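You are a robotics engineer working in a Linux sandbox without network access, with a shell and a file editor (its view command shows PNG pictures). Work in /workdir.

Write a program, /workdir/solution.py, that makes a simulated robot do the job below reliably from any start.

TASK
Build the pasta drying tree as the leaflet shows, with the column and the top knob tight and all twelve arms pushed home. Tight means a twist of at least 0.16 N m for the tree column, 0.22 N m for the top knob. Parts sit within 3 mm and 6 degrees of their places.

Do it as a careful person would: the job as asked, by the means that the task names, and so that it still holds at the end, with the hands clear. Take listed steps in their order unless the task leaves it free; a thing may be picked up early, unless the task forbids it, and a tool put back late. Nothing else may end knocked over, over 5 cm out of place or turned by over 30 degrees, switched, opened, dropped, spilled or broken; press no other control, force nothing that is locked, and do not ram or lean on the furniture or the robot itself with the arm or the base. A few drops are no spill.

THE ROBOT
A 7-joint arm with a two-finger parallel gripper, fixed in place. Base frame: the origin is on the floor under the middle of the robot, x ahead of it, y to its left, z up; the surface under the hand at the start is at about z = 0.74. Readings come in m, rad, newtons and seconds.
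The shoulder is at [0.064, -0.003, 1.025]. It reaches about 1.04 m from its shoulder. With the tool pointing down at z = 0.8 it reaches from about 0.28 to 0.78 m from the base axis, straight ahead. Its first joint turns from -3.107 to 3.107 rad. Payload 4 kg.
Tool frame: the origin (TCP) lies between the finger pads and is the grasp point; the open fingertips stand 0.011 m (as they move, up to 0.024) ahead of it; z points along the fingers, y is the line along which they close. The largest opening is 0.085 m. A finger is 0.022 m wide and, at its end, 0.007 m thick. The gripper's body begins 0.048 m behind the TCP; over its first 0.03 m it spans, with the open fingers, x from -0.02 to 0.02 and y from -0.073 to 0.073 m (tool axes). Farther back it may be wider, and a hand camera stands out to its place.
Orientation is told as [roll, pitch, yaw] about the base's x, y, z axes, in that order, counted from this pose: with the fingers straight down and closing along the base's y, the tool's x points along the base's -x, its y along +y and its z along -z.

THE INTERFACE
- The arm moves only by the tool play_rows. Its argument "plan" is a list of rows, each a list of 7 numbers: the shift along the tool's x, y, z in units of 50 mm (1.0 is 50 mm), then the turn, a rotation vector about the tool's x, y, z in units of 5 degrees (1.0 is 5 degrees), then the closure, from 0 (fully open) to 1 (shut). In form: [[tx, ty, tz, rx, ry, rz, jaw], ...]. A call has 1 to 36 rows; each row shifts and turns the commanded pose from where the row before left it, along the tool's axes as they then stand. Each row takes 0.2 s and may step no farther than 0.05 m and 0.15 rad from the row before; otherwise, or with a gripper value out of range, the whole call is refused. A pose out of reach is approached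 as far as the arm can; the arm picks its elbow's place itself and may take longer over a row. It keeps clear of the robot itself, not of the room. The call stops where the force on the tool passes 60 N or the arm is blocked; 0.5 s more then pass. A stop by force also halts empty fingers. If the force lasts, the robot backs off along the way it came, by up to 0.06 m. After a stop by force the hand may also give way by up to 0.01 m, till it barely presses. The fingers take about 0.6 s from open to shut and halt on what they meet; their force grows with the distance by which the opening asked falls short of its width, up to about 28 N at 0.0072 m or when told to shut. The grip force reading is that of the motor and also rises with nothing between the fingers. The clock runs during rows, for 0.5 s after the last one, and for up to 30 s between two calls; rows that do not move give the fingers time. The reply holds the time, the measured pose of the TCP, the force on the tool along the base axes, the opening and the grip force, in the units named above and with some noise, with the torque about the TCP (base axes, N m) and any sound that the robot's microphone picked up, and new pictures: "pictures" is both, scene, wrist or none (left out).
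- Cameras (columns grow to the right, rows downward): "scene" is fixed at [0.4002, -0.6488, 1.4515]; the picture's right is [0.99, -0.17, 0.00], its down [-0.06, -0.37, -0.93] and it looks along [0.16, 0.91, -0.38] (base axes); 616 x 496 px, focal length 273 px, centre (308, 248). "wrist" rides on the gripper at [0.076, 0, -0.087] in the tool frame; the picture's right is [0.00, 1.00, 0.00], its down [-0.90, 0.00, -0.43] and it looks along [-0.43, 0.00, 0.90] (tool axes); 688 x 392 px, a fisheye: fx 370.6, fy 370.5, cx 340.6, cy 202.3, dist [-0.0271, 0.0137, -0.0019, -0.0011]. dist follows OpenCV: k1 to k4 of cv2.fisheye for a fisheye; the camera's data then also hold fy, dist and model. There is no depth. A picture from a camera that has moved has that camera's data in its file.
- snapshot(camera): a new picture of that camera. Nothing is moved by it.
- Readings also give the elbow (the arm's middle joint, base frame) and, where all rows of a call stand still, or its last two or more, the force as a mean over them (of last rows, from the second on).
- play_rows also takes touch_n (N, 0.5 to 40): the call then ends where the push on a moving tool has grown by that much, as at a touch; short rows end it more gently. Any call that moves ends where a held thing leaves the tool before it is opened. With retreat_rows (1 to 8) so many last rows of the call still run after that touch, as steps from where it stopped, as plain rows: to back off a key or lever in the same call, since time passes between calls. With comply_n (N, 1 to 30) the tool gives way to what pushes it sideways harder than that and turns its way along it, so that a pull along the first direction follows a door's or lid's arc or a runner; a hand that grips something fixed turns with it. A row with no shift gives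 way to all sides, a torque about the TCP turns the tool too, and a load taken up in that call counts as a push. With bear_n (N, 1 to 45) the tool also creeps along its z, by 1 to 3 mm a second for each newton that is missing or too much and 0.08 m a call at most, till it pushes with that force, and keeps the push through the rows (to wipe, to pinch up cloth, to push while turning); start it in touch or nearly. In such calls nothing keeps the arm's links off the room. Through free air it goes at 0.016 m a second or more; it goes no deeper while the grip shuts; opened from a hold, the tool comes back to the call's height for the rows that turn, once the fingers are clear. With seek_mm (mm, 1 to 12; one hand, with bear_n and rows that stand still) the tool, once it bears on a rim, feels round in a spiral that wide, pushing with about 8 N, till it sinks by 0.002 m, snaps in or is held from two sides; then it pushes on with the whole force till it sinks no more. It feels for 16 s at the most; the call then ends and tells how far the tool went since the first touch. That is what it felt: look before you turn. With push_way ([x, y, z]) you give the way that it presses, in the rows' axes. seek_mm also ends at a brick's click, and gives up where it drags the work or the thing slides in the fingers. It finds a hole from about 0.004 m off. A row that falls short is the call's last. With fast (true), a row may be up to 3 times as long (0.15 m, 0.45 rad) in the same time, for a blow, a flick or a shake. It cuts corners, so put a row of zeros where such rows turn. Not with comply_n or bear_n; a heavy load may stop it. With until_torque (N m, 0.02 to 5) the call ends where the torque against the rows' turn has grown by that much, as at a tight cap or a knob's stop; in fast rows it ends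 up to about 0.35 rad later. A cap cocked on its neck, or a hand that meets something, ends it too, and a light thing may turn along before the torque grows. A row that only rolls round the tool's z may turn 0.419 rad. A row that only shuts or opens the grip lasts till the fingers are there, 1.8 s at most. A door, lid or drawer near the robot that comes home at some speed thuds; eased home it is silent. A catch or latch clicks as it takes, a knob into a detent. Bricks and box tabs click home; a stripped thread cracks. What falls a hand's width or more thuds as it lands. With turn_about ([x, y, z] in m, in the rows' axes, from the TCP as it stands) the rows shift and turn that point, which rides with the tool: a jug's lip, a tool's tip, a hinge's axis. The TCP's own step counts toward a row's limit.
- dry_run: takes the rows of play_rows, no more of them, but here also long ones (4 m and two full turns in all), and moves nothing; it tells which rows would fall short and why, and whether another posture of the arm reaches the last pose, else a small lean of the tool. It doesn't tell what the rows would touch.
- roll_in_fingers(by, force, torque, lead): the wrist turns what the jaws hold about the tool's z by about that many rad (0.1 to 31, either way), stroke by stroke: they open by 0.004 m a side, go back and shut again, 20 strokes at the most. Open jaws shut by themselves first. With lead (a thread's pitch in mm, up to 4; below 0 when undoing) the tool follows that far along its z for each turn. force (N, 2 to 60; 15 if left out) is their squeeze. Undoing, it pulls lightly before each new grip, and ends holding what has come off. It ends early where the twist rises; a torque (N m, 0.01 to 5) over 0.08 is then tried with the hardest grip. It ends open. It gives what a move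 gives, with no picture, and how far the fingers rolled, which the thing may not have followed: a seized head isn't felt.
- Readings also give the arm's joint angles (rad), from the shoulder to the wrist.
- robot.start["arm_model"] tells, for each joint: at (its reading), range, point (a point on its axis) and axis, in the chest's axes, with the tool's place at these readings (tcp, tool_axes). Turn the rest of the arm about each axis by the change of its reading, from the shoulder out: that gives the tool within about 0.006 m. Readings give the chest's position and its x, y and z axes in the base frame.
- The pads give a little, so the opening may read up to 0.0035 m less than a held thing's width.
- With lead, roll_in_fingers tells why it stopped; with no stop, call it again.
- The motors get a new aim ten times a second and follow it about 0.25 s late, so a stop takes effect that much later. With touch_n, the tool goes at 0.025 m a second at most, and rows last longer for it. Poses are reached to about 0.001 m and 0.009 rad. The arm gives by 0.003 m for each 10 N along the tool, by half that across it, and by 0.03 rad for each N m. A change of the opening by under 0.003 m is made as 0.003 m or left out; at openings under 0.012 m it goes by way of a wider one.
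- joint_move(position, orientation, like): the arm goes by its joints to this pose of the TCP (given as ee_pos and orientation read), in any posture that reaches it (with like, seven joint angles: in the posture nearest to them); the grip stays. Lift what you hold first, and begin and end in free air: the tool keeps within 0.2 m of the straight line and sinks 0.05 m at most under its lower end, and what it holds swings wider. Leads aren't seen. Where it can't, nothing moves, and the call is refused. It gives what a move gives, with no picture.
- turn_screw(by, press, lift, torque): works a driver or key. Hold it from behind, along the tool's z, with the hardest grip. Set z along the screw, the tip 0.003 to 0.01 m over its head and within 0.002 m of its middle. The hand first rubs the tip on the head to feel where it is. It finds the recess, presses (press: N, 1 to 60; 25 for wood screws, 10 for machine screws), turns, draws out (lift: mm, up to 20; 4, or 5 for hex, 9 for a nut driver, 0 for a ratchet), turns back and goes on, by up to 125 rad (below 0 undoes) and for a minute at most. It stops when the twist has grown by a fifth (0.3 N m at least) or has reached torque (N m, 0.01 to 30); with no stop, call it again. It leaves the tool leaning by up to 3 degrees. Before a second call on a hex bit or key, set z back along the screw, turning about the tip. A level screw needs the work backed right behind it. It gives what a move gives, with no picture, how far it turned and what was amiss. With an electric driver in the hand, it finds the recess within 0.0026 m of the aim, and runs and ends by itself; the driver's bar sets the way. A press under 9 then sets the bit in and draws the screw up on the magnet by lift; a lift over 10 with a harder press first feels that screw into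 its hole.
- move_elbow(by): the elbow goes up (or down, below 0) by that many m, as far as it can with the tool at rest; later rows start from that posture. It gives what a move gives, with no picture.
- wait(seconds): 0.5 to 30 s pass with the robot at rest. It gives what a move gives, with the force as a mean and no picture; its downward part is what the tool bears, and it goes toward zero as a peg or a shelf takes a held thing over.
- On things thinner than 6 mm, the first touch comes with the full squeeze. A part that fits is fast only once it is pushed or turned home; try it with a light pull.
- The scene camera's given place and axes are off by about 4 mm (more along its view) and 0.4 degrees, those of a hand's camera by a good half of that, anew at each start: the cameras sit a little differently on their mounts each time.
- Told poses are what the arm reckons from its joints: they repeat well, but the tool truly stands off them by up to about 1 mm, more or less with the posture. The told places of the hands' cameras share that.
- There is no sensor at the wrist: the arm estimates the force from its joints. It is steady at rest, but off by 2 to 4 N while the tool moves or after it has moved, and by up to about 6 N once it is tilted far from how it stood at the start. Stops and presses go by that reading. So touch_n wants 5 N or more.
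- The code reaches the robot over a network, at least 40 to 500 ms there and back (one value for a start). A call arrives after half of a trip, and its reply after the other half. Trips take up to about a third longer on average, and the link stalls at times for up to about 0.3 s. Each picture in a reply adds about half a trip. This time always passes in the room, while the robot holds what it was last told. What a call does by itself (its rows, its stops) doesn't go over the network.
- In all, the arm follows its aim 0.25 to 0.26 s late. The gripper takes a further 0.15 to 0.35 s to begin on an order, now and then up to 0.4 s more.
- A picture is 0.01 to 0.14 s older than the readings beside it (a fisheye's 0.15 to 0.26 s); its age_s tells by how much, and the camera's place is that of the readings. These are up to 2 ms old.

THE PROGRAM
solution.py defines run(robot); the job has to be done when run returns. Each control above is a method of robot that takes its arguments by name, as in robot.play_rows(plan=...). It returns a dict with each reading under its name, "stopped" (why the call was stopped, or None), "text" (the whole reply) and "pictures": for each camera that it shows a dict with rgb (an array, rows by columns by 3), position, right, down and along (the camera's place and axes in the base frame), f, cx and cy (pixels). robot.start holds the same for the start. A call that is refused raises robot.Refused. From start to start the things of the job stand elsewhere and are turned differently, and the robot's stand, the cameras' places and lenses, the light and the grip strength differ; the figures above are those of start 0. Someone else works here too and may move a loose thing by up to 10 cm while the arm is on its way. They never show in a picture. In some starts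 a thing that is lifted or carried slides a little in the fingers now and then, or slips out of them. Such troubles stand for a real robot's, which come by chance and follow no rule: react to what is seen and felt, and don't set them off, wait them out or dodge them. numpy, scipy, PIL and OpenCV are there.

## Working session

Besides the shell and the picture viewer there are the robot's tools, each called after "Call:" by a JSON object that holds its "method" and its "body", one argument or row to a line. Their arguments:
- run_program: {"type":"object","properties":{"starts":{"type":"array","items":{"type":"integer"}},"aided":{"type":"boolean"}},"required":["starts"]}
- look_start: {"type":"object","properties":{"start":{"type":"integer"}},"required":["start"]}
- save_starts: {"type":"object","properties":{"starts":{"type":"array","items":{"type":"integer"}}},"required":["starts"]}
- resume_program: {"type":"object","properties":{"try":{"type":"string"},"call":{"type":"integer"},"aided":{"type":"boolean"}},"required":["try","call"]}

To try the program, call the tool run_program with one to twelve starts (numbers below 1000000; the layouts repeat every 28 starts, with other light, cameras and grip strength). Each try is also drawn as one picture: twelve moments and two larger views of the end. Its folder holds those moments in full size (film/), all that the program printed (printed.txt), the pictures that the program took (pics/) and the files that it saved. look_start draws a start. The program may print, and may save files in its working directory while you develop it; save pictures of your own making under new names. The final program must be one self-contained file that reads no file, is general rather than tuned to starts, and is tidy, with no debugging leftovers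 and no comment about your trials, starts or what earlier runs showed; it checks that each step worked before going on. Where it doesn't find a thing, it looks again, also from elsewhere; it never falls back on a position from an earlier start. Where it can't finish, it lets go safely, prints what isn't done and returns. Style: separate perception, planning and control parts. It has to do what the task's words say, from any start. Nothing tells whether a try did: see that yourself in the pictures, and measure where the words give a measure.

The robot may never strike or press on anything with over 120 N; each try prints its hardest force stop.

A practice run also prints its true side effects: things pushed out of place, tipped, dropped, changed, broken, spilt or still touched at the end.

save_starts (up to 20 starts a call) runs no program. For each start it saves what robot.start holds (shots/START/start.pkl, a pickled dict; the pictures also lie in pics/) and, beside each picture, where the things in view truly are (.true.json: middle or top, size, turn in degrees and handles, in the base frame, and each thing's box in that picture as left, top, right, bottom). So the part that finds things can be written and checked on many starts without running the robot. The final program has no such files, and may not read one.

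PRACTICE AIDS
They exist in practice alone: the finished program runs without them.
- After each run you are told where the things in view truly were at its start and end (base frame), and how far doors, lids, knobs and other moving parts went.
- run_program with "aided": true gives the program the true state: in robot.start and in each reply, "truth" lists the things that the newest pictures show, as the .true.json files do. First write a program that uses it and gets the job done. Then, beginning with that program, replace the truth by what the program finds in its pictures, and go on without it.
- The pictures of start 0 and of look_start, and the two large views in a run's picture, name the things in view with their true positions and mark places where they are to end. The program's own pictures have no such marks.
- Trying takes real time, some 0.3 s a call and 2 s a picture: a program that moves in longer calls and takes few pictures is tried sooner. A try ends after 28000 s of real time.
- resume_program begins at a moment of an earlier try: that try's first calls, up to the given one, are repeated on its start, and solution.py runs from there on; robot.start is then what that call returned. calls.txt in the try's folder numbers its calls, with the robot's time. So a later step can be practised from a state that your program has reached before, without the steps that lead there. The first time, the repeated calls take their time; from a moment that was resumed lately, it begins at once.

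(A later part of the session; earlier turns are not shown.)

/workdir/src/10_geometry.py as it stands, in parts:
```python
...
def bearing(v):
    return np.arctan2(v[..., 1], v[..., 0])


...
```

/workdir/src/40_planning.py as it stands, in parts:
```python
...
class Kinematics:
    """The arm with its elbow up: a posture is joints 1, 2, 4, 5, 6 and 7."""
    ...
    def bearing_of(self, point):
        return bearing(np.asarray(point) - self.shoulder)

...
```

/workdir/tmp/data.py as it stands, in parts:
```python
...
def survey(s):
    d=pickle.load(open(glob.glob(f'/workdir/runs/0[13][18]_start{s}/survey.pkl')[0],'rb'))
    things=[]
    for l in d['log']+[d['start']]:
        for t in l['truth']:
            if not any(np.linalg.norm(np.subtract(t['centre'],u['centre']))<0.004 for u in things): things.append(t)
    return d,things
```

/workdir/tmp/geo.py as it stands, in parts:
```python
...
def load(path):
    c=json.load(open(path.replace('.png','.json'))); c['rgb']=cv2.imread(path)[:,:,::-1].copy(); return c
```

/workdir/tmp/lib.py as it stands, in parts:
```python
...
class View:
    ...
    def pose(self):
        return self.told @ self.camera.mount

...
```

```bash
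cd /workdir && cat src/40_planning.py src/50_grasps.py src/60_control.py; cat exp/common.py exp/survey.py
```

```text
# ======================================================================================
# Planning: kinematics, clearances, paths
# ======================================================================================

def finger_spheres(opening):
    """Rows of (x, y, z, radius) in the tool frame that fill the two finger pads."""
    tip, inner = fingertip_reach(opening), opening / 2
    one = [(x, inner + 0.0035, tip - s, 0.0035)
           for s in (0.0035, 0.010, 0.017, 0.024, 0.031) for x in (-0.0078, 0.0, 0.0078)]
    one += [(x, inner + 0.008, tip - s, 0.005) for s in (0.020, 0.030) for x in (-0.005, 0.005)]
    return np.array(one + [(x, -y, z, r) for x, y, z, r in one])


def body_spheres(opening):
    """The same for the finger links, the gripper's body, the cameras and the wrist."""
    tip, inner = fingertip_reach(opening), opening / 2
    one = [(x, inner + 0.008, tip - 0.045, 0.009) for x in (-0.011, 0.011)]
    one += [(x, inner + 0.023, tip - 0.051, 0.009) for x in (-0.006, 0.006)]
    one += [(0, 0.027, -0.066, 0.02), (0, 0.044 + inner / 4, -0.066, 0.02), (0.06, 0.025, -0.14, 0.025)]
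    middle = [(0, 0, -0.068, 0.02), (-0.044, 0, -0.088, 0.016), (-0.044, 0, -0.106, 0.016),
              (0.080, 0, -0.094, 0.024), (0.05, 0, -0.11, 0.014), (0, 0, -0.31, 0.055)]
    middle += [(0, 0, -z, 0.04) for z in (0.115, 0.145, 0.18, 0.22, 0.26)]
    return np.array(one + [(x, -y, z, r) for x, y, z, r in one] + middle)


def hand_spheres(opening):
    return np.vstack([finger_spheres(opening), body_spheres(opening)])


def carried(poses, spheres):
    return poses.p[..., None, :] + spheres[:, :3] @ np.swapaxes(poses.R, -1, -2)


def clearance(pts, radii, obstacles):
    """For each set of spheres the smallest gap to the obstacles; gaps over 5 cm are not told apart."""
    gap = np.full(len(pts), 0.05)
    centres = pts.mean(1)
    spans = (np.linalg.norm(pts - centres[:, None], axis=-1) + radii).max(1)
    for shape in obstacles:
        near = shape.distance(centres) - spans < gap
        if near.any():
            gap[near] = np.minimum(gap[near], (shape.distance(pts[near]) - radii).min(-1))
    return gap


class Kinematics:
    """The arm with its elbow up: a posture is joints 1, 2, 4, 5, 6 and 7."""

    LOW = np.array([-2.9, -0.6, 0.16, -2.4, 0.35, -2.95])
    HIGH = np.array([2.9, 1.7, 2.47, 2.4, 2.0, 2.95])
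    LINK_RADIUS = 0.055

    def __init__(self, start):
        model = start["arm_model"]
        point = np.array(model["point"])
        chest, axes = np.array(start["chest position"]), np.array(start["chest axes"])
        self.shoulder = chest + np.array([point[0, 0], point[0, 1], point[1, 2]]) @ axes
        self.upper = np.linalg.norm(point[3] - point[1])
        self.fore = np.linalg.norm(point[5] - point[3])
        self.hand = np.linalg.norm(np.array(model["tcp"]) - point[5])

    def inverse(self, poses):
        d = poses.p - self.hand * poses.R[..., 2] - self.shoulder
        out = np.hypot(d[..., 0], d[..., 1])
        bend = (out ** 2 + d[..., 2] ** 2 - self.upper ** 2 - self.fore ** 2) / (2 * self.upper * self.fore)
        q1, q4 = bearing(d), np.arccos(np.clip(bend, -1, 1))
        q2 = np.arctan2(out, d[..., 2]) - np.arctan2(self.fore * np.sin(q4), self.upper + self.fore * np.cos(q4))
        m = np.swapaxes(about(2, q1) @ about(1, q2 + q4), -1, -2) @ poses.R @ about(2, np.pi)
        q5 = -np.arctan2(m[..., 1, 2], m[..., 0, 2])
        q6 = np.arccos(np.clip(m[..., 2, 2], -1, 1))
        q7 = -np.arctan2(m[..., 2, 1], -m[..., 2, 0])
        return np.stack([q1, q2, q4, q5, q6, q7], -1)

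    def forward(self, q):
        """Elbow, wrist and tool pose."""
        upper = about(2, q[..., 0]) @ about(1, q[..., 1])
        fore = upper @ about(1, q[..., 2])
        R = fore @ about(2, -q[..., 3]) @ about(1, q[..., 4]) @ about(2, np.pi - q[..., 5])
        elbow = self.shoulder + self.upper * upper[..., 2]
        wrist = elbow + self.fore * fore[..., 2]
        return elbow, wrist, Pose(wrist + self.hand * R[..., 2], R)

    def margin(self, q):
        """How far the posture is from the nearest end of a joint's working range."""
        return np.minimum(q - self.LOW, self.HIGH - q).min(-1)

    def link_clearance(self, q, obstacles):
        elbow, wrist, _ = self.forward(q)
        pts = [elbow + t * (wrist - elbow) for t in (0, 0.17, 0.33, 0.5, 0.67, 0.83)]
        pts += [elbow + t * (self.shoulder - elbow) for t in (0.15, 0.3, 0.45)]
        return clearance(np.stack(pts, -2), self.LINK_RADIUS, obstacles)

    def gaps(self, q, spheres, obstacles):
        """The least room between the arm with these spheres on its tool, the obstacles and itself."""
        elbow, _, poses = self.forward(q)
        pts, upper = carried(poses, spheres), (elbow - self.shoulder)[:, None]
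        along = np.clip(dot(pts - self.shoulder, upper) / self.upper ** 2, 0, 1)
        own = np.linalg.norm(pts - self.shoulder - along[..., None] * upper, axis=-1) - spheres[:, 3] - self.LINK_RADIUS
        return np.min([own.min(1), clearance(pts, spheres[:, 3], obstacles), self.link_clearance(q, obstacles)], 0)

    def bearing_of(self, point):
        return bearing(np.asarray(point) - self.shoulder)

    def range_of(self, point):
        return level_distance(point, self.shoulder)


class PathPlanner:
    """Finds paths that are straight in joint space between a few raised or drawn-in postures."""

    MARGIN = 0.02

    def __init__(self, kinematics):
        self.kin = kinematics

    def plan(self, q_from, q_to, spheres, obstacles):
        """A dense stack of tool poses from one posture to the other, or None."""
        ends = self.kin.gaps(np.array([q_from, q_to]), spheres, obstacles)
        for corners in sorted(self.routes(q_from, q_to), key=self.duration):
            q = self.sample(corners, 0.04)
            poses = self.kin.forward(q)[2]
            need = np.full(len(q), self.MARGIN)
            for end, index in zip(ends, (0, -1)):
                travel = np.linalg.norm(poses.p - poses.p[index], axis=1)
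                need = np.minimum(need, end - 0.001 + 0.2 * travel)
            if np.all(self.kin.gaps(q, spheres, obstacles) >= need):
                return [self.kin.forward(self.sample(corners[i:i + 2], 0.01))[2]
                        for i in range(len(corners) - 1)]
        return None

    def routes(self, q_from, q_to):
        yield np.array([q_from, q_to])
        for fractions in ((0.5,), (0.0,), (1.0,), (0.25, 0.75), (0.0, 1.0)):
            line = np.array([q_from + t * (q_to - q_from) for t in fractions])
            for rise, inward, upright in itertools.product(
                    (0.03, 0.08, 0.15, 0.23, 0.32, 0.42), (0.0, 0.08, 0.17, 0.28, -0.08), (False, True)):
                via = self.displaced(line, rise, inward, upright)
                if via is not None:
                    yield np.vstack([q_from, via, q_to])

    def displaced(self, q, rise, inward, upright):
        """The postures with the tool higher, nearer to the robot and perhaps upright."""
        poses = self.kin.forward(q)[2]
        R = poses.R
        if upright:
            R = turn_matrix(unit(np.cross(R[..., 2], -UP)) * np.arccos(np.clip(-R[:, 2:, 2], -1, 1))) @ R
        via = self.kin.inverse(Pose(poses.p + rise * UP - inward * heading(q[:, 0]), R))
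        via[:, 5] = np.clip(q[:, 5] + wrap(via[:, 5] - q[:, 5]), self.kin.LOW[5], self.kin.HIGH[5])
        return via if np.all(self.kin.margin(via) >= 0) else None

    @staticmethod
    def duration(corners):
        steps = np.abs(np.diff(corners, axis=0)) * [1.6, 1.6, 1.2, 1.0, 1.0, 1.0]
        return float(np.linalg.norm(steps, axis=1).sum()) + 0.15 * len(steps)

    @staticmethod
    def sample(corners, step):
        parts = [np.linspace(a, b, int(np.abs(b - a).max() / step) + 2) for a, b in zip(corners, corners[1:])]
        return np.vstack(parts)


# ======================================================================================
# Planning: grasps
# ======================================================================================

def grasp(kind, lean, out, level, camera_high=False):
    """The tool's pose in a part's frame, with the wrist leaning from the part's z towards its x.

    The middle of the fingertips stands at x = out and z = level.
    """
    axes = tool_axes(0.0, lean) @ about(2, np.pi * camera_high)
    return holding(fingertip_reach(kind.grip_width) * UP, (out, 0, level), axes)


def grasp_choices(kind):
    """A stack of grasps for this kind of part, and how much each is disliked."""
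    choices = []
    if kind is ARM:
        for tilt, level, bite, high in itertools.product(
                np.arange(-0.6, 0.61, 0.15), (0.08, 0.095, 0.11, 0.125, 0.145), (0.002, 0.004, 0.009), (True, False)):
            out = PAD_WIDTH / 2 * abs(np.sin(tilt)) - bite
            cost = 0.5 * abs(tilt) + 4 * abs(level - 0.1) + 0.3 * (not high) + 0.3 * (bite < 0.003) + 0.05 * (bite < 0.005)
            choices.append((grasp(kind, np.pi / 2 + tilt, out, level, high), cost))
    elif kind is COLUMN:
        for lean, level in itertools.product((0.7, 0.85, 1.05, 1.3), (0.055, 0.07)):
            choices.append((grasp(kind, lean, -0.009, level), 0.3 * abs(lean - 0.85) + 3 * abs(level - 0.07)))
    elif kind is KNOB:
        for lean, high in itertools.product((0.0, 0.25, 0.5, 0.8), (False, True)):
            level = KNOB_CENTRE - 0.012 * np.cos(lean) + 0.003 * np.sin(lean)
            choices.append((grasp(kind, lean, -0.008 * np.sin(lean), level, high), lean + 0.05 * high))
    else:
        for lean, depth, high in itertools.product((0.0, 0.35, 0.65, 0.8, 0.95), (0.009, 0.004), (False, True)):
            level = 0.004 + PAD_WIDTH / 2 * np.sin(lean)
            cost = 0.5 * abs(lean - 0.8) + 0.1 * (depth < 0.005) + 0.3 * high
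            choices.append((grasp(kind, lean, -depth * np.sin(lean), level, high), cost))
    return stack([pose for pose, _ in choices]), np.array([cost for _, cost in choices])


def open_width(kind):
    """The opening with which the fingers come up to a part."""
    return kind.grip_width + (0.014 if kind is ARM else 0.022)


def turned_frames(pose, rolls):
    """The pose turned about its z: all round if it stands, else by the rolls from x up."""
    if abs(pose.axis[2]) > 0.7:
        return pose @ spin(np.radians(np.arange(0, 360, 15)))
    return Pose(pose.p, axes_along(pose.axis)) @ spin(np.pi + np.array(rolls))


@dataclass
class Target:
    """A place for a part: its pose there, and the straight way in as the shift back out."""
    pose: Pose
    way_out: np.ndarray
    keyed: bool = False     # only quarter turns about its z are alike


@dataclass
class Pick:
    part: Part
    frame: Pose             # the part's pose, turned or reversed so that the grasp applies
    grasp: Pose
    score: float

    @property
    def tool(self):
        return self.frame @ self.grasp


class GraspPlanner:
    """Rates tool poses: an ease of 1 is comfortable, one of 0 or less is not possible."""

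    BACK_OFF, LIFT = 0.08, 0.06
    PICK_ROLLS = (0, -0.1, 0.1, -0.2, 0.2, -0.4, 0.4)
    PLACE_ROLLS = (0, -0.25, 0.25, -0.5, 0.5, -0.8, 0.8)

    def __init__(self, kinematics, scene):
        self.kin, self.scene = kinematics, scene

    def ease(self, stations, without=()):
        """The least ease over the stations, which are pairs of a stack of poses and an opening."""
        shape = stations[0][0].p.shape[:-1]
        flat = [Pose(poses.p.reshape(-1, 3), np.broadcast_to(poses.R, shape + (3, 3)).reshape(-1, 3, 3))
                for poses, _ in stations]
        postures = [self.kin.inverse(poses) for poses in flat]
        ease = np.minimum(1, np.min([self.kin.margin(q) for q in postures], 0) / 0.25)
        ease[np.ptp([q[:, 5] for q in postures], axis=0) > np.pi] = -1
        grounds, uprights = self.scene.grounds(), self.scene.uprights(*without)
        for poses, q, (_, opening) in zip(flat, postures, stations):
            alive = np.flatnonzero(ease > 0)
            if len(alive):
                fingers = finger_spheres(opening)
                pts = carried(poses[alive], fingers)
                ease[alive] = np.min([
                    ease[alive],
                    (clearance(pts, fingers[:, 3], grounds) - 0.0008) / 0.001,
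                    (clearance(pts, fingers[:, 3], uprights) - 0.001) / 0.005,
                    (self.kin.gaps(q[alive], body_spheres(opening), grounds + uprights) - 0.003) / 0.012], 0)
        return ease.reshape(shape)

    def pick_ease(self, part, frames, grasps):
        poses, wide, shut = frames[None] @ grasps[:, None], open_width(part.kind), part.kind.grip_width
        return self.ease([(poses, shut), (poses, wide), (poses.advanced(-0.03), wide),
                          (poses.advanced(-self.BACK_OFF), wide), (poses.shifted(self.LIFT * UP), shut)], [part])

    def place_ease(self, kind, target, frames, grasps):
        poses, wide, shut = frames[None] @ grasps[:, None], open_width(kind), kind.grip_width
        return self.ease([(poses, wide), (poses.shifted(target.way_out), shut),
                          (poses.shifted(target.way_out / 2), shut), (poses.advanced(-0.05), wide)])

    def placing_table(self, kind, targets):
        """For each grasp the ease of the best target; a keyed part may turn out to have any yaw."""
        grasps, best = grasp_choices(kind)[0], []
        for target in targets:
            ease = self.place_ease(kind, target, turned_frames(target.pose, self.PLACE_ROLLS), grasps)
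            best.append(ease.reshape(len(ease), 4, -1).max(1).min(1) if target.keyed else ease.max(1))
        return np.max(best, 0)

    def best_pick(self, part, placing, posture):
        """The best pick of the part, given the ease of placing it with each grasp; or None."""
        grasps, costs = grasp_choices(part.kind)
        useful = np.flatnonzero(placing > 0)
        ends = [part.pose] + ([part.reversed()] if part.kind.reversible and not part.standing else [])
        best = None
        for end in ends if len(useful) else ():
            frames = turned_frames(end, self.PICK_ROLLS)
            ease, later = self.pick_ease(part, frames, grasps[useful]), placing[useful, None]
            roll = self.kin.inverse(frames[None] @ grasps[useful][:, None])[..., 5]
            score = np.minimum(ease, later) + 0.3 * (ease + later) - costs[useful, None] - 0.01 * np.abs(roll - posture[5])
            score -= 0.0 if part.standing else 0.5 * np.abs(self.PICK_ROLLS)
            score[ease <= 0] = -np.inf
            g, f = np.unravel_index(np.argmax(score), score.shape)
            if ease[g, f] > 0 and (best is None or score[g, f] > best.score):
                best = Pick(part, frames[f], grasps[useful[g]], float(score[g, f]))
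        return best

    def placings(self, kind, held, targets, posture):
        """Pairs of a target and the tool's pose there for the grasp held, best first."""
        options = []
        for target in targets:
            quarters = target.pose @ spin(np.arange(4) * np.pi / 2)
            frames = quarters if target.keyed else turned_frames(target.pose, self.PLACE_ROLLS)
            poses = frames @ held
            ease = self.place_ease(kind, target, frames, stack([held]))[0]
            score = ease - 0.02 * np.abs(self.kin.inverse(poses)[:, 5] - posture[5]) - 0.3 * (1 + poses.axis[:, 2])
            options += [(score[i], target, poses[i]) for i in np.flatnonzero(ease > 0)]
        return [option[1:] for option in sorted(options, key=lambda option: -option[0])]


def hole_targets(axis, level, yaw):
    """The places of the four arms of a hub."""
    centre = at_height(axis, hub_foot(level) + HUB.length / 2)
    ways = heading(yaw + np.arange(4) * np.pi / 2)
    return [Target(Pose(centre + HOLE_BOTTOM * way, axes_along(way)), 0.03 * way) for way in ways]


def hub_foot(level):
    return TABLE_Z + BASE_HEIGHT + SHOULDER_HEIGHT + level * (HUB.length + SPACER.length)


# ======================================================================================
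# Control: rows for the arm and the fingers
# ======================================================================================

class Arm:
    """Turns poses and paths into rows and keeps the latest readings."""

    SHIFT_UNIT, TURN_UNIT, MAX_ROWS = 0.05, np.radians(5), 36

    def __init__(self, robot):
        self.robot = robot
        self.kin = Kinematics(robot.start)
        self.planner = PathPlanner(self.kin)
        self.closure = 0.0
        self.read(robot.start)
        self.aim = self.pose

    def read(self, reply):
        self.reply = reply
        self.pose = Pose(np.array(reply["ee_pos"]),
                         Rotation.from_euler("xyz", reply["orientation"]).as_matrix() @ TOOL_DOWN)
        self.opening = reply["width"]
        self.force = np.array(reply["force"])
        return reply

    def posture(self):
        """The elbow-up posture for the present pose, on the winding that the wrist really has."""
        q = self.kin.inverse(self.pose)
        roll = self.reply["joint angles"][6]
        q[5] = roll + wrap(q[5] - roll)
        return q

    def play(self, poses, **options):
        """Steps the commanded pose through the poses; returns why it stopped early, or None."""
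        for first in range(0, len(poses), self.MAX_ROWS):
            rows = []
            for pose in poses[first:first + self.MAX_ROWS]:
                shift = self.aim.local(pose.p) / self.SHIFT_UNIT
                turn = turn_vector(self.aim.R.T @ pose.R) / self.TURN_UNIT
                rows.append([float(v) for v in (*shift, *turn, self.closure)])
                self.aim = pose
            reply = self.read(self.robot.play_rows(plan=rows, **options))
            shift, turn = self.aim.gap(self.pose)
            if reply["stopped"] or shift > 0.008 or turn > 0.04:
                self.aim = self.pose
                return reply["stopped"] or "fell short"
        return None

    def line(self, start, goal, step=0.04, turn=0.13):
        """Poses along the straight line, at most one step apart."""
        shift, angle = start.gap(goal)
        count = int(max(1, np.ceil(shift / step), np.ceil(angle / turn)))
        return [start.towards(goal, (i + 1) / count) for i in range(count)]

    def move(self, goal, step=0.04, turn=0.13, **options):
        return self.play(self.line(self.aim, goal, step, turn), **options)

    def travel(self, goal, obstacles, load=None, opening=None):
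        """Goes to the goal round the obstacles; load is spheres for a held thing."""
        spheres = hand_spheres(max(self.opening, opening or 0.0))
        if load is not None:
            spheres = np.vstack([spheres, load])
        q_goal = self.kin.inverse(goal)
        if self.kin.margin(q_goal) < -0.06:
            raise Trouble("a pose is out of reach")
        if opening is not None:
            self.closure = self.closure_for(opening)
        for _ in range(3):
            legs = self.planner.plan(self.posture(), q_goal, spheres, obstacles)
            if legs is None:
                raise Trouble("no clear path to a pose")
            stop = self.play(self.paced(legs, goal))
            if stop is None:
                return
            if stop != "fell short":
                raise Trouble(f"the arm was stopped on its way: {stop}")
            self.raise_elbow()
        raise Trouble("the arm fell short of a pose")

    def paced(self, legs, goal):
        """Row poses along dense legs, with a rest at each corner."""
        poses = []
        for leg in legs:
            shifts = np.linalg.norm(np.diff(leg.p, axis=0), axis=1) / 0.04
            turns = np.linalg.norm(turn_vector(leg.R[1:] @ np.swapaxes(leg.R[:-1], 1, 2)), axis=1) / 0.13
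            effort = np.r_[0, np.cumsum(np.maximum(shifts, turns))]
            for mark in np.linspace(0, effort[-1], int(np.ceil(effort[-1])) + 1)[1:]:
                index = np.interp(mark, effort, np.arange(len(effort)))
                low = min(int(index), len(effort) - 2)
                pose = leg[low].towards(leg[low + 1], index - low)
                poses += self.line(poses[-1] if poses else self.aim, pose, 0.049, 0.148)
            poses += poses[-1:]
        return poses[:-1] + self.line(poses[-1] if poses else self.aim, goal)

    def raise_elbow(self):
        self.read(self.robot.move_elbow(by=0.3))
        self.aim = self.pose

    @staticmethod
    def closure_for(opening):
        return float(np.clip(1 - opening / MAX_OPENING, 0, 1))

    def grip(self, opening, **options):
        self.closure = self.closure_for(opening)
        self.play([self.aim], **options)
        return self.opening




import pickle
np.set_printoptions(precision=4, suppress=True, linewidth=200)
def say(arm, label=''):
    r=arm.reply
    print(f"{label} t={r['time']:.1f} p={np.round(arm.pose.p,4)} F={r['force']} T={r['ft_torque']} w={r['width']} g={r['grip_force']} q={np.round(r['joint angles'],2)} stop={r['stopped']}", ' | '.join(l for l in r['text'].split('\n') if l.split(':')[0] not in ('time','ee_pos','orientation','force','ft_torque','width','grip_force','joint angles','elbow','chest position','chest axes','stopped','truth','mean force','joints allow a turn about the tool\'s z of') and not l.startswith('picture'))[:300])
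def snap(arm):
    return arm.robot.snapshot(camera='wrist')
def truths(r,name=None):
    for t in r['truth']:
        if name is None or name in t['name']: print('   ',t['name'],t['centre'],t['yaw'],t['tilt'])
def near(r,p,d=0.13):
    print('    '+' ; '.join(f"{t['name'].split()[-1]} {t['centre']} y{t['yaw']:.0f} t{t['tilt']}" for t in r['truth'] if level_distance(t['centre'],p)<d))
def heard(arm): return [l for l in arm.reply['text'].split('\n') if 'sound' in l or 'heard' in l]
import pickle
def run(robot):
    arm=Arm(robot); log=[]
    b=np.array([t['centre'] for t in robot.start['truth']]); az=arm.kin.bearing_of(b)
    mid=(az.min()+az.max())/2
    arm.move(Pose(at_height(arm.pose.p,1.10),arm.pose.R))
    a0=arm.kin.bearing_of(arm.pose.p); s=1 if a0>mid else -1
    for a in mid+s*np.radians(np.arange(90,-61,-18.75)):
        R=tool_axes(a+s*np.pi/2)
        goal=holding(CAMERA_PLACE,at_height(arm.kin.shoulder+0.52*heading(a),1.175),R)
        arm.travel(goal,[Floor(1.04)])
        r=robot.snapshot(camera='wrist')
        print(arm.reply['time'],np.round(np.degrees(a)),np.round(arm.pose.p-goal.p,4),arm.reply['joint angles'],np.round(arm.kin.inverse(goal),2))
        log.append(dict(pic=r['pictures']['wrist'],truth=r['truth'],reply={k:v for k,v in arm.reply.items() if k!='truth'}))
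    pickle.dump(dict(start=robot.start,log=log),open('survey.pkl','wb'))
```

```bash
cd /workdir && cat tmp/dbg.py tmp/data.py tmp/t_scene.py tmp/mont.py tmp/geo.py; ls runs | tail -30; ls runs/038_* | head -20
```

```text
import sys; sys.path.insert(0,'/workdir/tmp')
import data, geo
from mont import mont
from lib import *
import lib
np.set_printoptions(precision=4,suppress=True,linewidth=200)
def canvas(v,k=2): return cv2.resize(v.picture['rgb'][...,::-1],None,fx=k,fy=k,interpolation=cv2.INTER_CUBIC)
def dots(im,v,pts,col,k=2,r=1):
    for u in v.project(np.reshape(pts,(-1,3))): cv2.circle(im,(int((u[0]+.5)*k*16-8),int((u[1]+.5)*k*16-8)),r*16//2,col,-1,cv2.LINE_AA,4)
def draw(im,v,part,k=2,edges=True):
    e=find_edges(part,v,0)
    if e is None: return
    dots(im,v,e.points,(0,0,255),k,2)
    if edges: dots(im,v,(e.points+(e.offset*e.pixel_size)[:,None]*e.outward)[e.strength>.5],(0,255,0),k,2)
def crop(im,v,p,w,h,k=2):
    u=(v.project(np.reshape(p,(1,3)))[0]*k).astype(int); im=cv2.copyMakeBorder(im,h,h,w,w,0)
    return im[max(0,u[1]+h//2):u[1]+h//2+h,max(0,u[0]+w//2):u[0]+w//2+w].copy()
def svs(s):
    d,th=data.survey(s); cam=HandCamera(); cam.learn_tint([l['pic'] for l in d['log']])
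    return [View(cam,l['pic'],0.085) for l in d['log']],th,d
import pickle,glob,numpy as np,sys
sys.path.insert(0,'/workdir/tmp')
from geo import *
from mont import mont
def survey(s):
    d=pickle.load(open(glob.glob(f'/workdir/runs/0[13][18]_start{s}/survey.pkl')[0],'rb'))
    things=[]
    for l in d['log']+[d['start']]:
        for t in l['truth']:
            if not any(np.linalg.norm(np.subtract(t['centre'],u['centre']))<0.004 for u in things): things.append(t)
    return d,things
import sys,time,types; sys.path.insert(0,'/workdir/tmp')
from dbg import *
import pickle
SH=np.array([0.06,0,1.025])
def pic(views,sc,parts,th=()):
    area=Box(sc.table.pose,sc.table.half+0.06); top=TopView(views,area,0.002)
    for v in views:
        for i,n in enumerate('rgb'): v.maps[n]=v.rgb[...,i].copy()
    im=np.dstack([top.layer(n,0.75,0.15) for n in 'bgr']).astype(np.uint8).copy()
    def px(p): return tuple(np.round((area.pose.local(p)[:2]+area.half[:2])/0.002).astype(int))
    def box(b,col,c):
        q=[px(b.pose.world(np.array(k)*b.half)) for k in c]; cv2.polylines(im,[np.array(q)],True,col,1)
    flat=[(1,1,0),(1,-1,0),(-1,-1,0),(-1,1,0)]
    box(sc.table,(0,0,255),flat)
    for r in sc.racks: box(r,(0,0,255),flat)
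    if sc.leaflet: box(sc.leaflet,(0,0,255),[(0,1,1),(0,1,-1),(0,-1,-1),(0,-1,1)])
    for p in parts:
        if p.kind is ARM: cv2.line(im,px(p.pose.p),px(p.reversed().p),(200,0,200),1)
        else: cv2.circle(im,px(p.pose.p),int(p.kind.radius/0.002)+3,dict(base=(0,0,0),hub=(0,255,255),spacer=(255,0,0),knob=(0,255,0),column=(0,0,255))[p.kind.name],2)
    return np.ascontiguousarray(np.swapaxes(im,0,1)[::-1,::-1])
if __name__=='__main__':
  ims=[]
  for s in eval(sys.argv[1]):
    t0=time.time(); vs,th,d=svs(s)
    tb=find_table(vs,SH); lf=find_leaflet(vs,tb); sc=Scene(SH,tb,lf,find_racks([v.without([lf]) for v in vs],tb))
    t1=time.time(); f=Finder(vs,sc); parts=[]; txt=''
    for k in (BASE,COLUMN,HUB,SPACER,KNOB,ARM):
        ps=f.arms() if k is ARM else f.standing(k); parts+=ps
        txt+=f" {k.name}{len(ps)}:"+','.join(f'{p.support*100:.0f}' for p in (ps if k is not ARM else ps[9:]))
    err=[]
    for t in th:
        c=[p for p in parts if p.kind.name==t['name'].split()[-1]]
        e=min([p.middle-t['centre'] for p in c],key=np.linalg.norm,default=np.ones(3)); err.append(e)
        if np.linalg.norm(e)>0.008: txt+=f" MISS {t['name']} {t['centre']}"
    tl=sc.table.pose.local(SH)
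    print(s,f"{t1-t0:.1f}s {time.time()-t1:.1f}s table",np.round(2*sc.table.half[:2],2),'edge',round(-tl[0]-sc.table.half[0],2),'left',round(sc.table.half[1]-tl[1],2),'racks',len(sc.racks),txt,np.round(np.std(err,0)*1e3,1))
    ims.append(pic(vs,sc,parts))
    pickle.dump((sc,parts),open(f'/workdir/tmp/scene{s}.pkl','wb'))
  mont([np.ascontiguousarray(np.rot90(i,-1)) for i in ims],2,'/workdir/tmp/a.png',1)
import sys,cv2,glob,numpy as np
def mont(files,cols,out,scale=1.0):
    ims=[cv2.imread(f) if isinstance(f,str) else f for f in files]
    for f,i in zip(files,ims):
        if isinstance(f,str): cv2.putText(i,f.split('/')[-1][:-4],(4,16),0,0.55,(0,255,255),2)
    h=max(i.shape[0] for i in ims); w=max(i.shape[1] for i in ims)
    ims=[cv2.copyMakeBorder(i,0,h-i.shape[0],0,w-i.shape[1],0) for i in ims]
    while len(ims)%cols: ims.append(ims[0]*0)
    m=np.vstack([np.hstack(ims[k:k+cols]) for k in range(0,len(ims),cols)])
    cv2.imwrite(out,cv2.resize(m,None,fx=scale,fy=scale,interpolation=cv2.INTER_AREA))
if __name__=='__main__':
    d=sorted(glob.glob(f'/workdir/runs/{sys.argv[1]}*'))[0]
    f=sorted(glob.glob(d+'/pics/*_wrist.png'))
    sl=eval('np.s_['+sys.argv[2]+']') if len(sys.argv)>2 else np.s_[1:]
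    f=list(np.array(f)[sl]); print(len(f))
    mont([str(x) for x in f],int(sys.argv[3]) if len(sys.argv)>3 else 3,'/workdir/tmp/a.png',float(sys.argv[4]) if len(sys.argv)>4 else 0.75)
import numpy as np, cv2, json, pickle
from scipy.spatial.transform import Rotation as Rot
def rays(cam, uv):
    uv=np.atleast_2d(np.asarray(uv,float))
    x=(uv[:,0]-cam['cx'])/cam['f']; y=(uv[:,1]-cam['cy'])/cam.get('fy',cam['f'])
    if cam.get('model')=='fisheye':
        k=cam['dist']; rd=np.hypot(x,y); th=rd.copy()
        for _ in range(8):
            t2=th*th
            th=rd/(1+k[0]*t2+k[1]*t2**2+k[2]*t2**3+k[3]*t2**4)
        s=np.sin(th)/np.maximum(rd,1e-9)
        d=np.stack([x*s,y*s,np.cos(th)],1)
    else:
        d=np.stack([x,y,np.ones_like(x)],1); d/=np.linalg.norm(d,axis=1,keepdims=True)
    return d@np.array([cam['right'],cam['down'],cam['along']])
def on_plane(cam,uv,z):
    d=rays(cam,uv); p=np.array(cam['position'])
    return p+d*((z-p[2])/d[:,2])[:,None]
def project(cam,P):
    P=np.atleast_2d(P)
    q=(P-np.array(cam['position']))@np.array([cam['right'],cam['down'],cam['along']]).T
    if cam.get('model')=='fisheye':
        k=cam['dist']; r=np.hypot(q[:,0],q[:,1]); th=np.arctan2(r,q[:,2]); t2=th*th
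        s=th*(1+k[0]*t2+k[1]*t2**2+k[2]*t2**3+k[3]*t2**4)/np.maximum(r,1e-9)
    else: s=1/q[:,2]
    return np.stack([cam['cx']+cam['f']*q[:,0]*s,cam['cy']+cam.get('fy',cam['f'])*q[:,1]*s],1)
def load(path):
    c=json.load(open(path.replace('.png','.json'))); c['rgb']=cv2.imread(path)[:,:,::-1].copy(); return c
015_start0
016_start0
017_start0
018_start0
019_start0
020_start0
021_start0
022_start0
023_start0
024_start0
025_start0
026_start0
027_start0
028_start0
029_start0
030_start0
031_start0
032_start0
033_start0
034_start0
035_start0
036_start0
037_start0
038_start10
038_start11
038_start12
038_start13
038_start7
038_start8
038_start9
runs/038_start10:
calls.txt
film
film.png
pics
printed.txt
solution.py
survey.pkl

runs/038_start11:
calls.txt
film
film.png
pics
printed.txt
solution.py
survey.pkl

runs/038_start12:
calls.txt
```

View /workdir/start0/pics/000_scene.png

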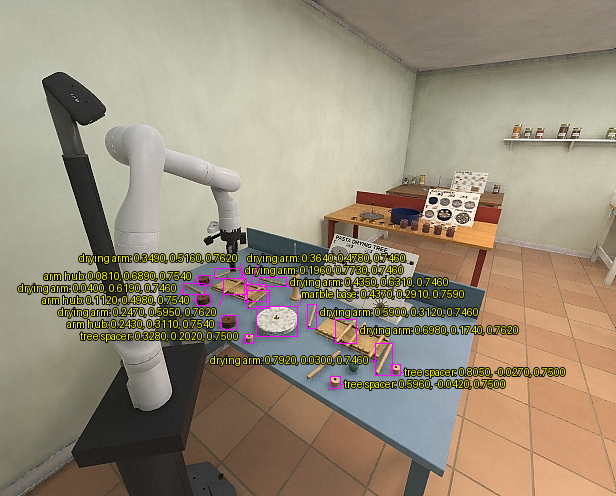

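View /workdir/start0/pics/000_wrist.png

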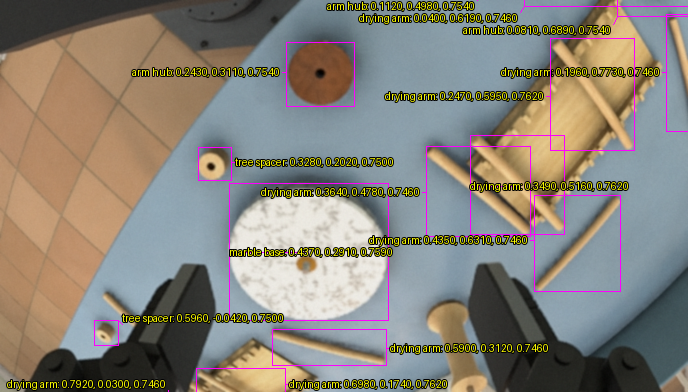

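View /workdir/tmp/a.png

```text
read_image /workdir/tmp/a.png failed: ret.returncode=1, ret.stderr=b'convert: the picture is 842x5383 pixels; each side may be at most 4096\n'
```

```bash
cd /workdir && python3 -c "
import cv2,numpy as np
im=cv2.imread('tmp/a.png'); h=im.shape[0]//7
rows=[im[i*h:(i+1)*h] for i in range(7)]+[im[:h]*0]
m=np.vstack([np.hstack(rows[:4]),np.hstack(rows[4:])]); print(m.shape)
cv2.imwrite('tmp/b.png',cv2.resize(m,None,fx=0.6,fy=0.6,interpolation=cv2.INTER_AREA))"
```

```text
(1538, 3368, 3)
```

View /workdir/tmp/b.png

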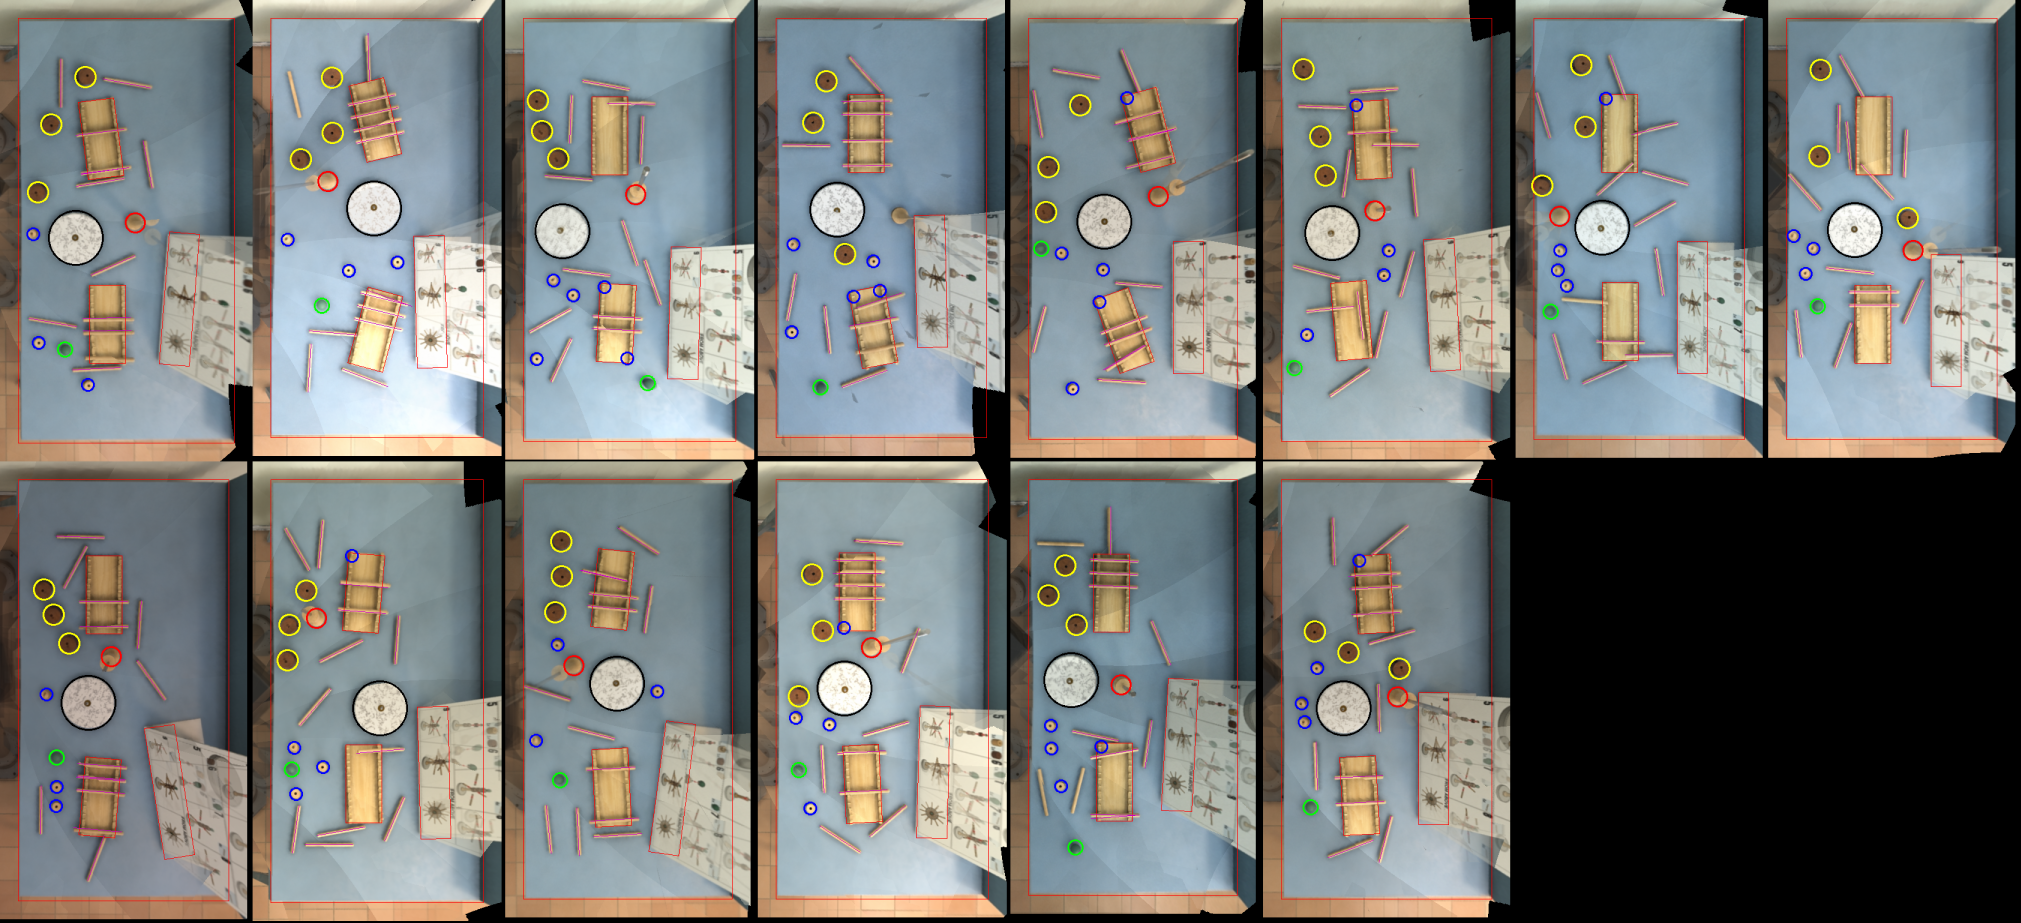

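```bash
cd /workdir && cat runs/038_start10/printed.txt | cut -c1-200; head -12 runs/038_start10/calls.txt | cut -c1-250; python3 - <<'E'
import pickle,numpy as np,sys
sys.path.insert(0,'tmp')
from dbg import *
for s in range(14):
    d,th=data.survey(s); sc,parts=pickle.load(open(f'tmp/scene{s}.pkl','rb'))
    k=Kinematics(d['start']); print(s,np.round(np.degrees([k.bearing_of(d['start']['ee_pos']),bearing(sc.table.pose.R[:,0])])),np.round(d['start']['ee_pos'],2),d['start']['joint angles'][6],{n:d['start']['pictures']['wrist'][n] for n in ('f','cx','cy')})
print(d['log'][0]['reply']['text'])
E
```

```text
4.8 101.0 [-0.0006 -0.0002  0.0002] [1.445, 0.553, -0.349, 1.004, 0.178, 1.614, 1.599] [ 1.62  0.53  1.02 -0.    1.6   1.72]
6.7 82.0 [0.0001 0.0001 0.0009] [1.169, 0.541, -0.234, 1.007, 0.117, 1.607, 1.637] [ 1.29  0.53  1.02 -0.    1.6   1.72]
8.6 64.0 [ 0.     -0.0003  0.0003] [0.881, 0.534, -0.159, 1.011, 0.08, 1.604, 1.665] [ 0.96  0.53  1.02 -0.    1.6   1.72]
10.5 45.0 [ 0.0003 -0.0003  0.0001] [0.614, 0.529, -0.038, 1.014, 0.019, 1.602, 1.709] [ 0.64  0.53  1.02 -0.    1.6   1.72]
12.4 26.0 [ 0.0004 -0.0007  0.0001] [0.346, 0.527, 0.08, 1.014, -0.04, 1.604, 1.752] [ 0.31  0.53  1.02 -0.    1.6   1.72]
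14.5 7.0 [ 0.0006 -0.0002  0.0005] [0.058, 0.524, 0.155, 1.021, -0.08, 1.599, 1.775] [-0.02  0.53  1.02 -0.    1.6   1.72]
16.5 -11.0 [ 0.0005 -0.0003 -0.0002] [-0.215, 0.529, 0.267, 1.021, -0.138, 1.607, 1.819] [-0.34  0.53  1.02 -0.    1.6   1.72]
18.4 -30.0 [ 0.0011 -0.0001 -0.0001] [-0.48, 0.538, 0.384, 1.021, -0.194, 1.616, 1.85] [-0.67  0.53  1.02 -0.    1.6   1.72]
20.3 -49.0 [ 0.0002 -0.0009  0.0001] [-0.773, 0.546, 0.459, 1.019, -0.23, 1.625, 1.878] [-1.    0.53  1.02 -0.    1.6   1.72]
1 1.3 s play_rows
2 4.8 s play_rows
3 4.9 s snapshot
4 6.7 s play_rows
5 6.8 s snapshot
6 8.6 s play_rows
7 8.7 s snapshot
8 10.5 s play_rows
9 10.6 s snapshot
10 12.4 s play_rows
11 12.5 s snapshot
12 14.5 s play_rows
0 [55. 45.] [0.29 0.33 1.  ] 2.176 {'f': 370.6, 'cx': 340.6, 'cy': 202.3}
1 [-41.   0.] [ 0.34 -0.25  0.99] -2.363 {'f': 370.6, 'cx': 340.6, 'cy': 202.3}
2 [-50.  -0.] [ 0.33 -0.32  1.06] -2.26 {'f': 370.6, 'cx': 340.6, 'cy': 202.3}
3 [60. 45.] [0.27 0.37 1.  ] 2.082 {'f': 370.6, 'cx': 340.6, 'cy': 202.3}
4 [-52.  -0.] [ 0.32 -0.33  1.07] -2.224 {'f': 370.6, 'cx': 340.6, 'cy': 202.3}
5 [-41.  -0.] [ 0.42 -0.31  0.99] -2.347 {'f': 370.6, 'cx': 340.6, 'cy': 202.3}
6 [27.  0.] [0.48 0.21 1.03] 2.419 {'f': 370.6, 'cx': 340.6, 'cy': 202.3}
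7 [39. 45.] [0.35 0.23 1.07] 2.41 {'f': 370.6, 'cx': 340.6, 'cy': 202.3}
8 [16.  0.] [0.53 0.14 1.09] 2.609 {'f': 370.6, 'cx': 340.6, 'cy': 202.3}
9 [ 8. 45.] [0.53 0.07 1.01] 2.59 {'f': 370.6, 'cx': 340.6, 'cy': 202.3}
10 [37. -0.] [0.42 0.28 1.07] 2.442 {'f': 370.6, 'cx': 340.6, 'cy': 202.3}
11 [79. 45.] [0.14 0.41 0.99] 1.758 {'f': 370.6, 'cx': 340.6, 'cy': 202.3}
12 [55. 45.] [0.3  0.35 1.01] 2.18 {'f': 370.6, 'cx': 340.6, 'cy': 202.3}
13 [62. 45.] [0.26 0.38 1.06] 2.047 {'f': 370.6, 'cx': 340.6, 'cy': 202.3}
time: 5.1
ee_pos: [-0.3341, 0.3483, 1.0874]
orientation: [-0.005, -0.005, 0.99]
force: [-0.9, 0.6, 1.1]
ft_torque: [0.19, 0.04, -0.1]
width: 0.0851
grip_force: 0.1
joint angles: [1.962, 0.747, -1.157, 0.986, 0.688, 1.754, 1.283]
elbow: [-0.0389, 0.2639, 1.337]
out of reach, approached as far as the arm can: row 17 (row 17: the arm would meet the robot's body; short by 0.004 m and 0.0 rad)
joints allow a turn about the tool's z of: [0.0, -1.92]
chest position: [-0.0001, 0.0001, 1.0249]
chest axes: [[1.0, 0.0, 0.0], [0.0, 1.0, 0.0], [0.0, 0.0, 1.0]]
```

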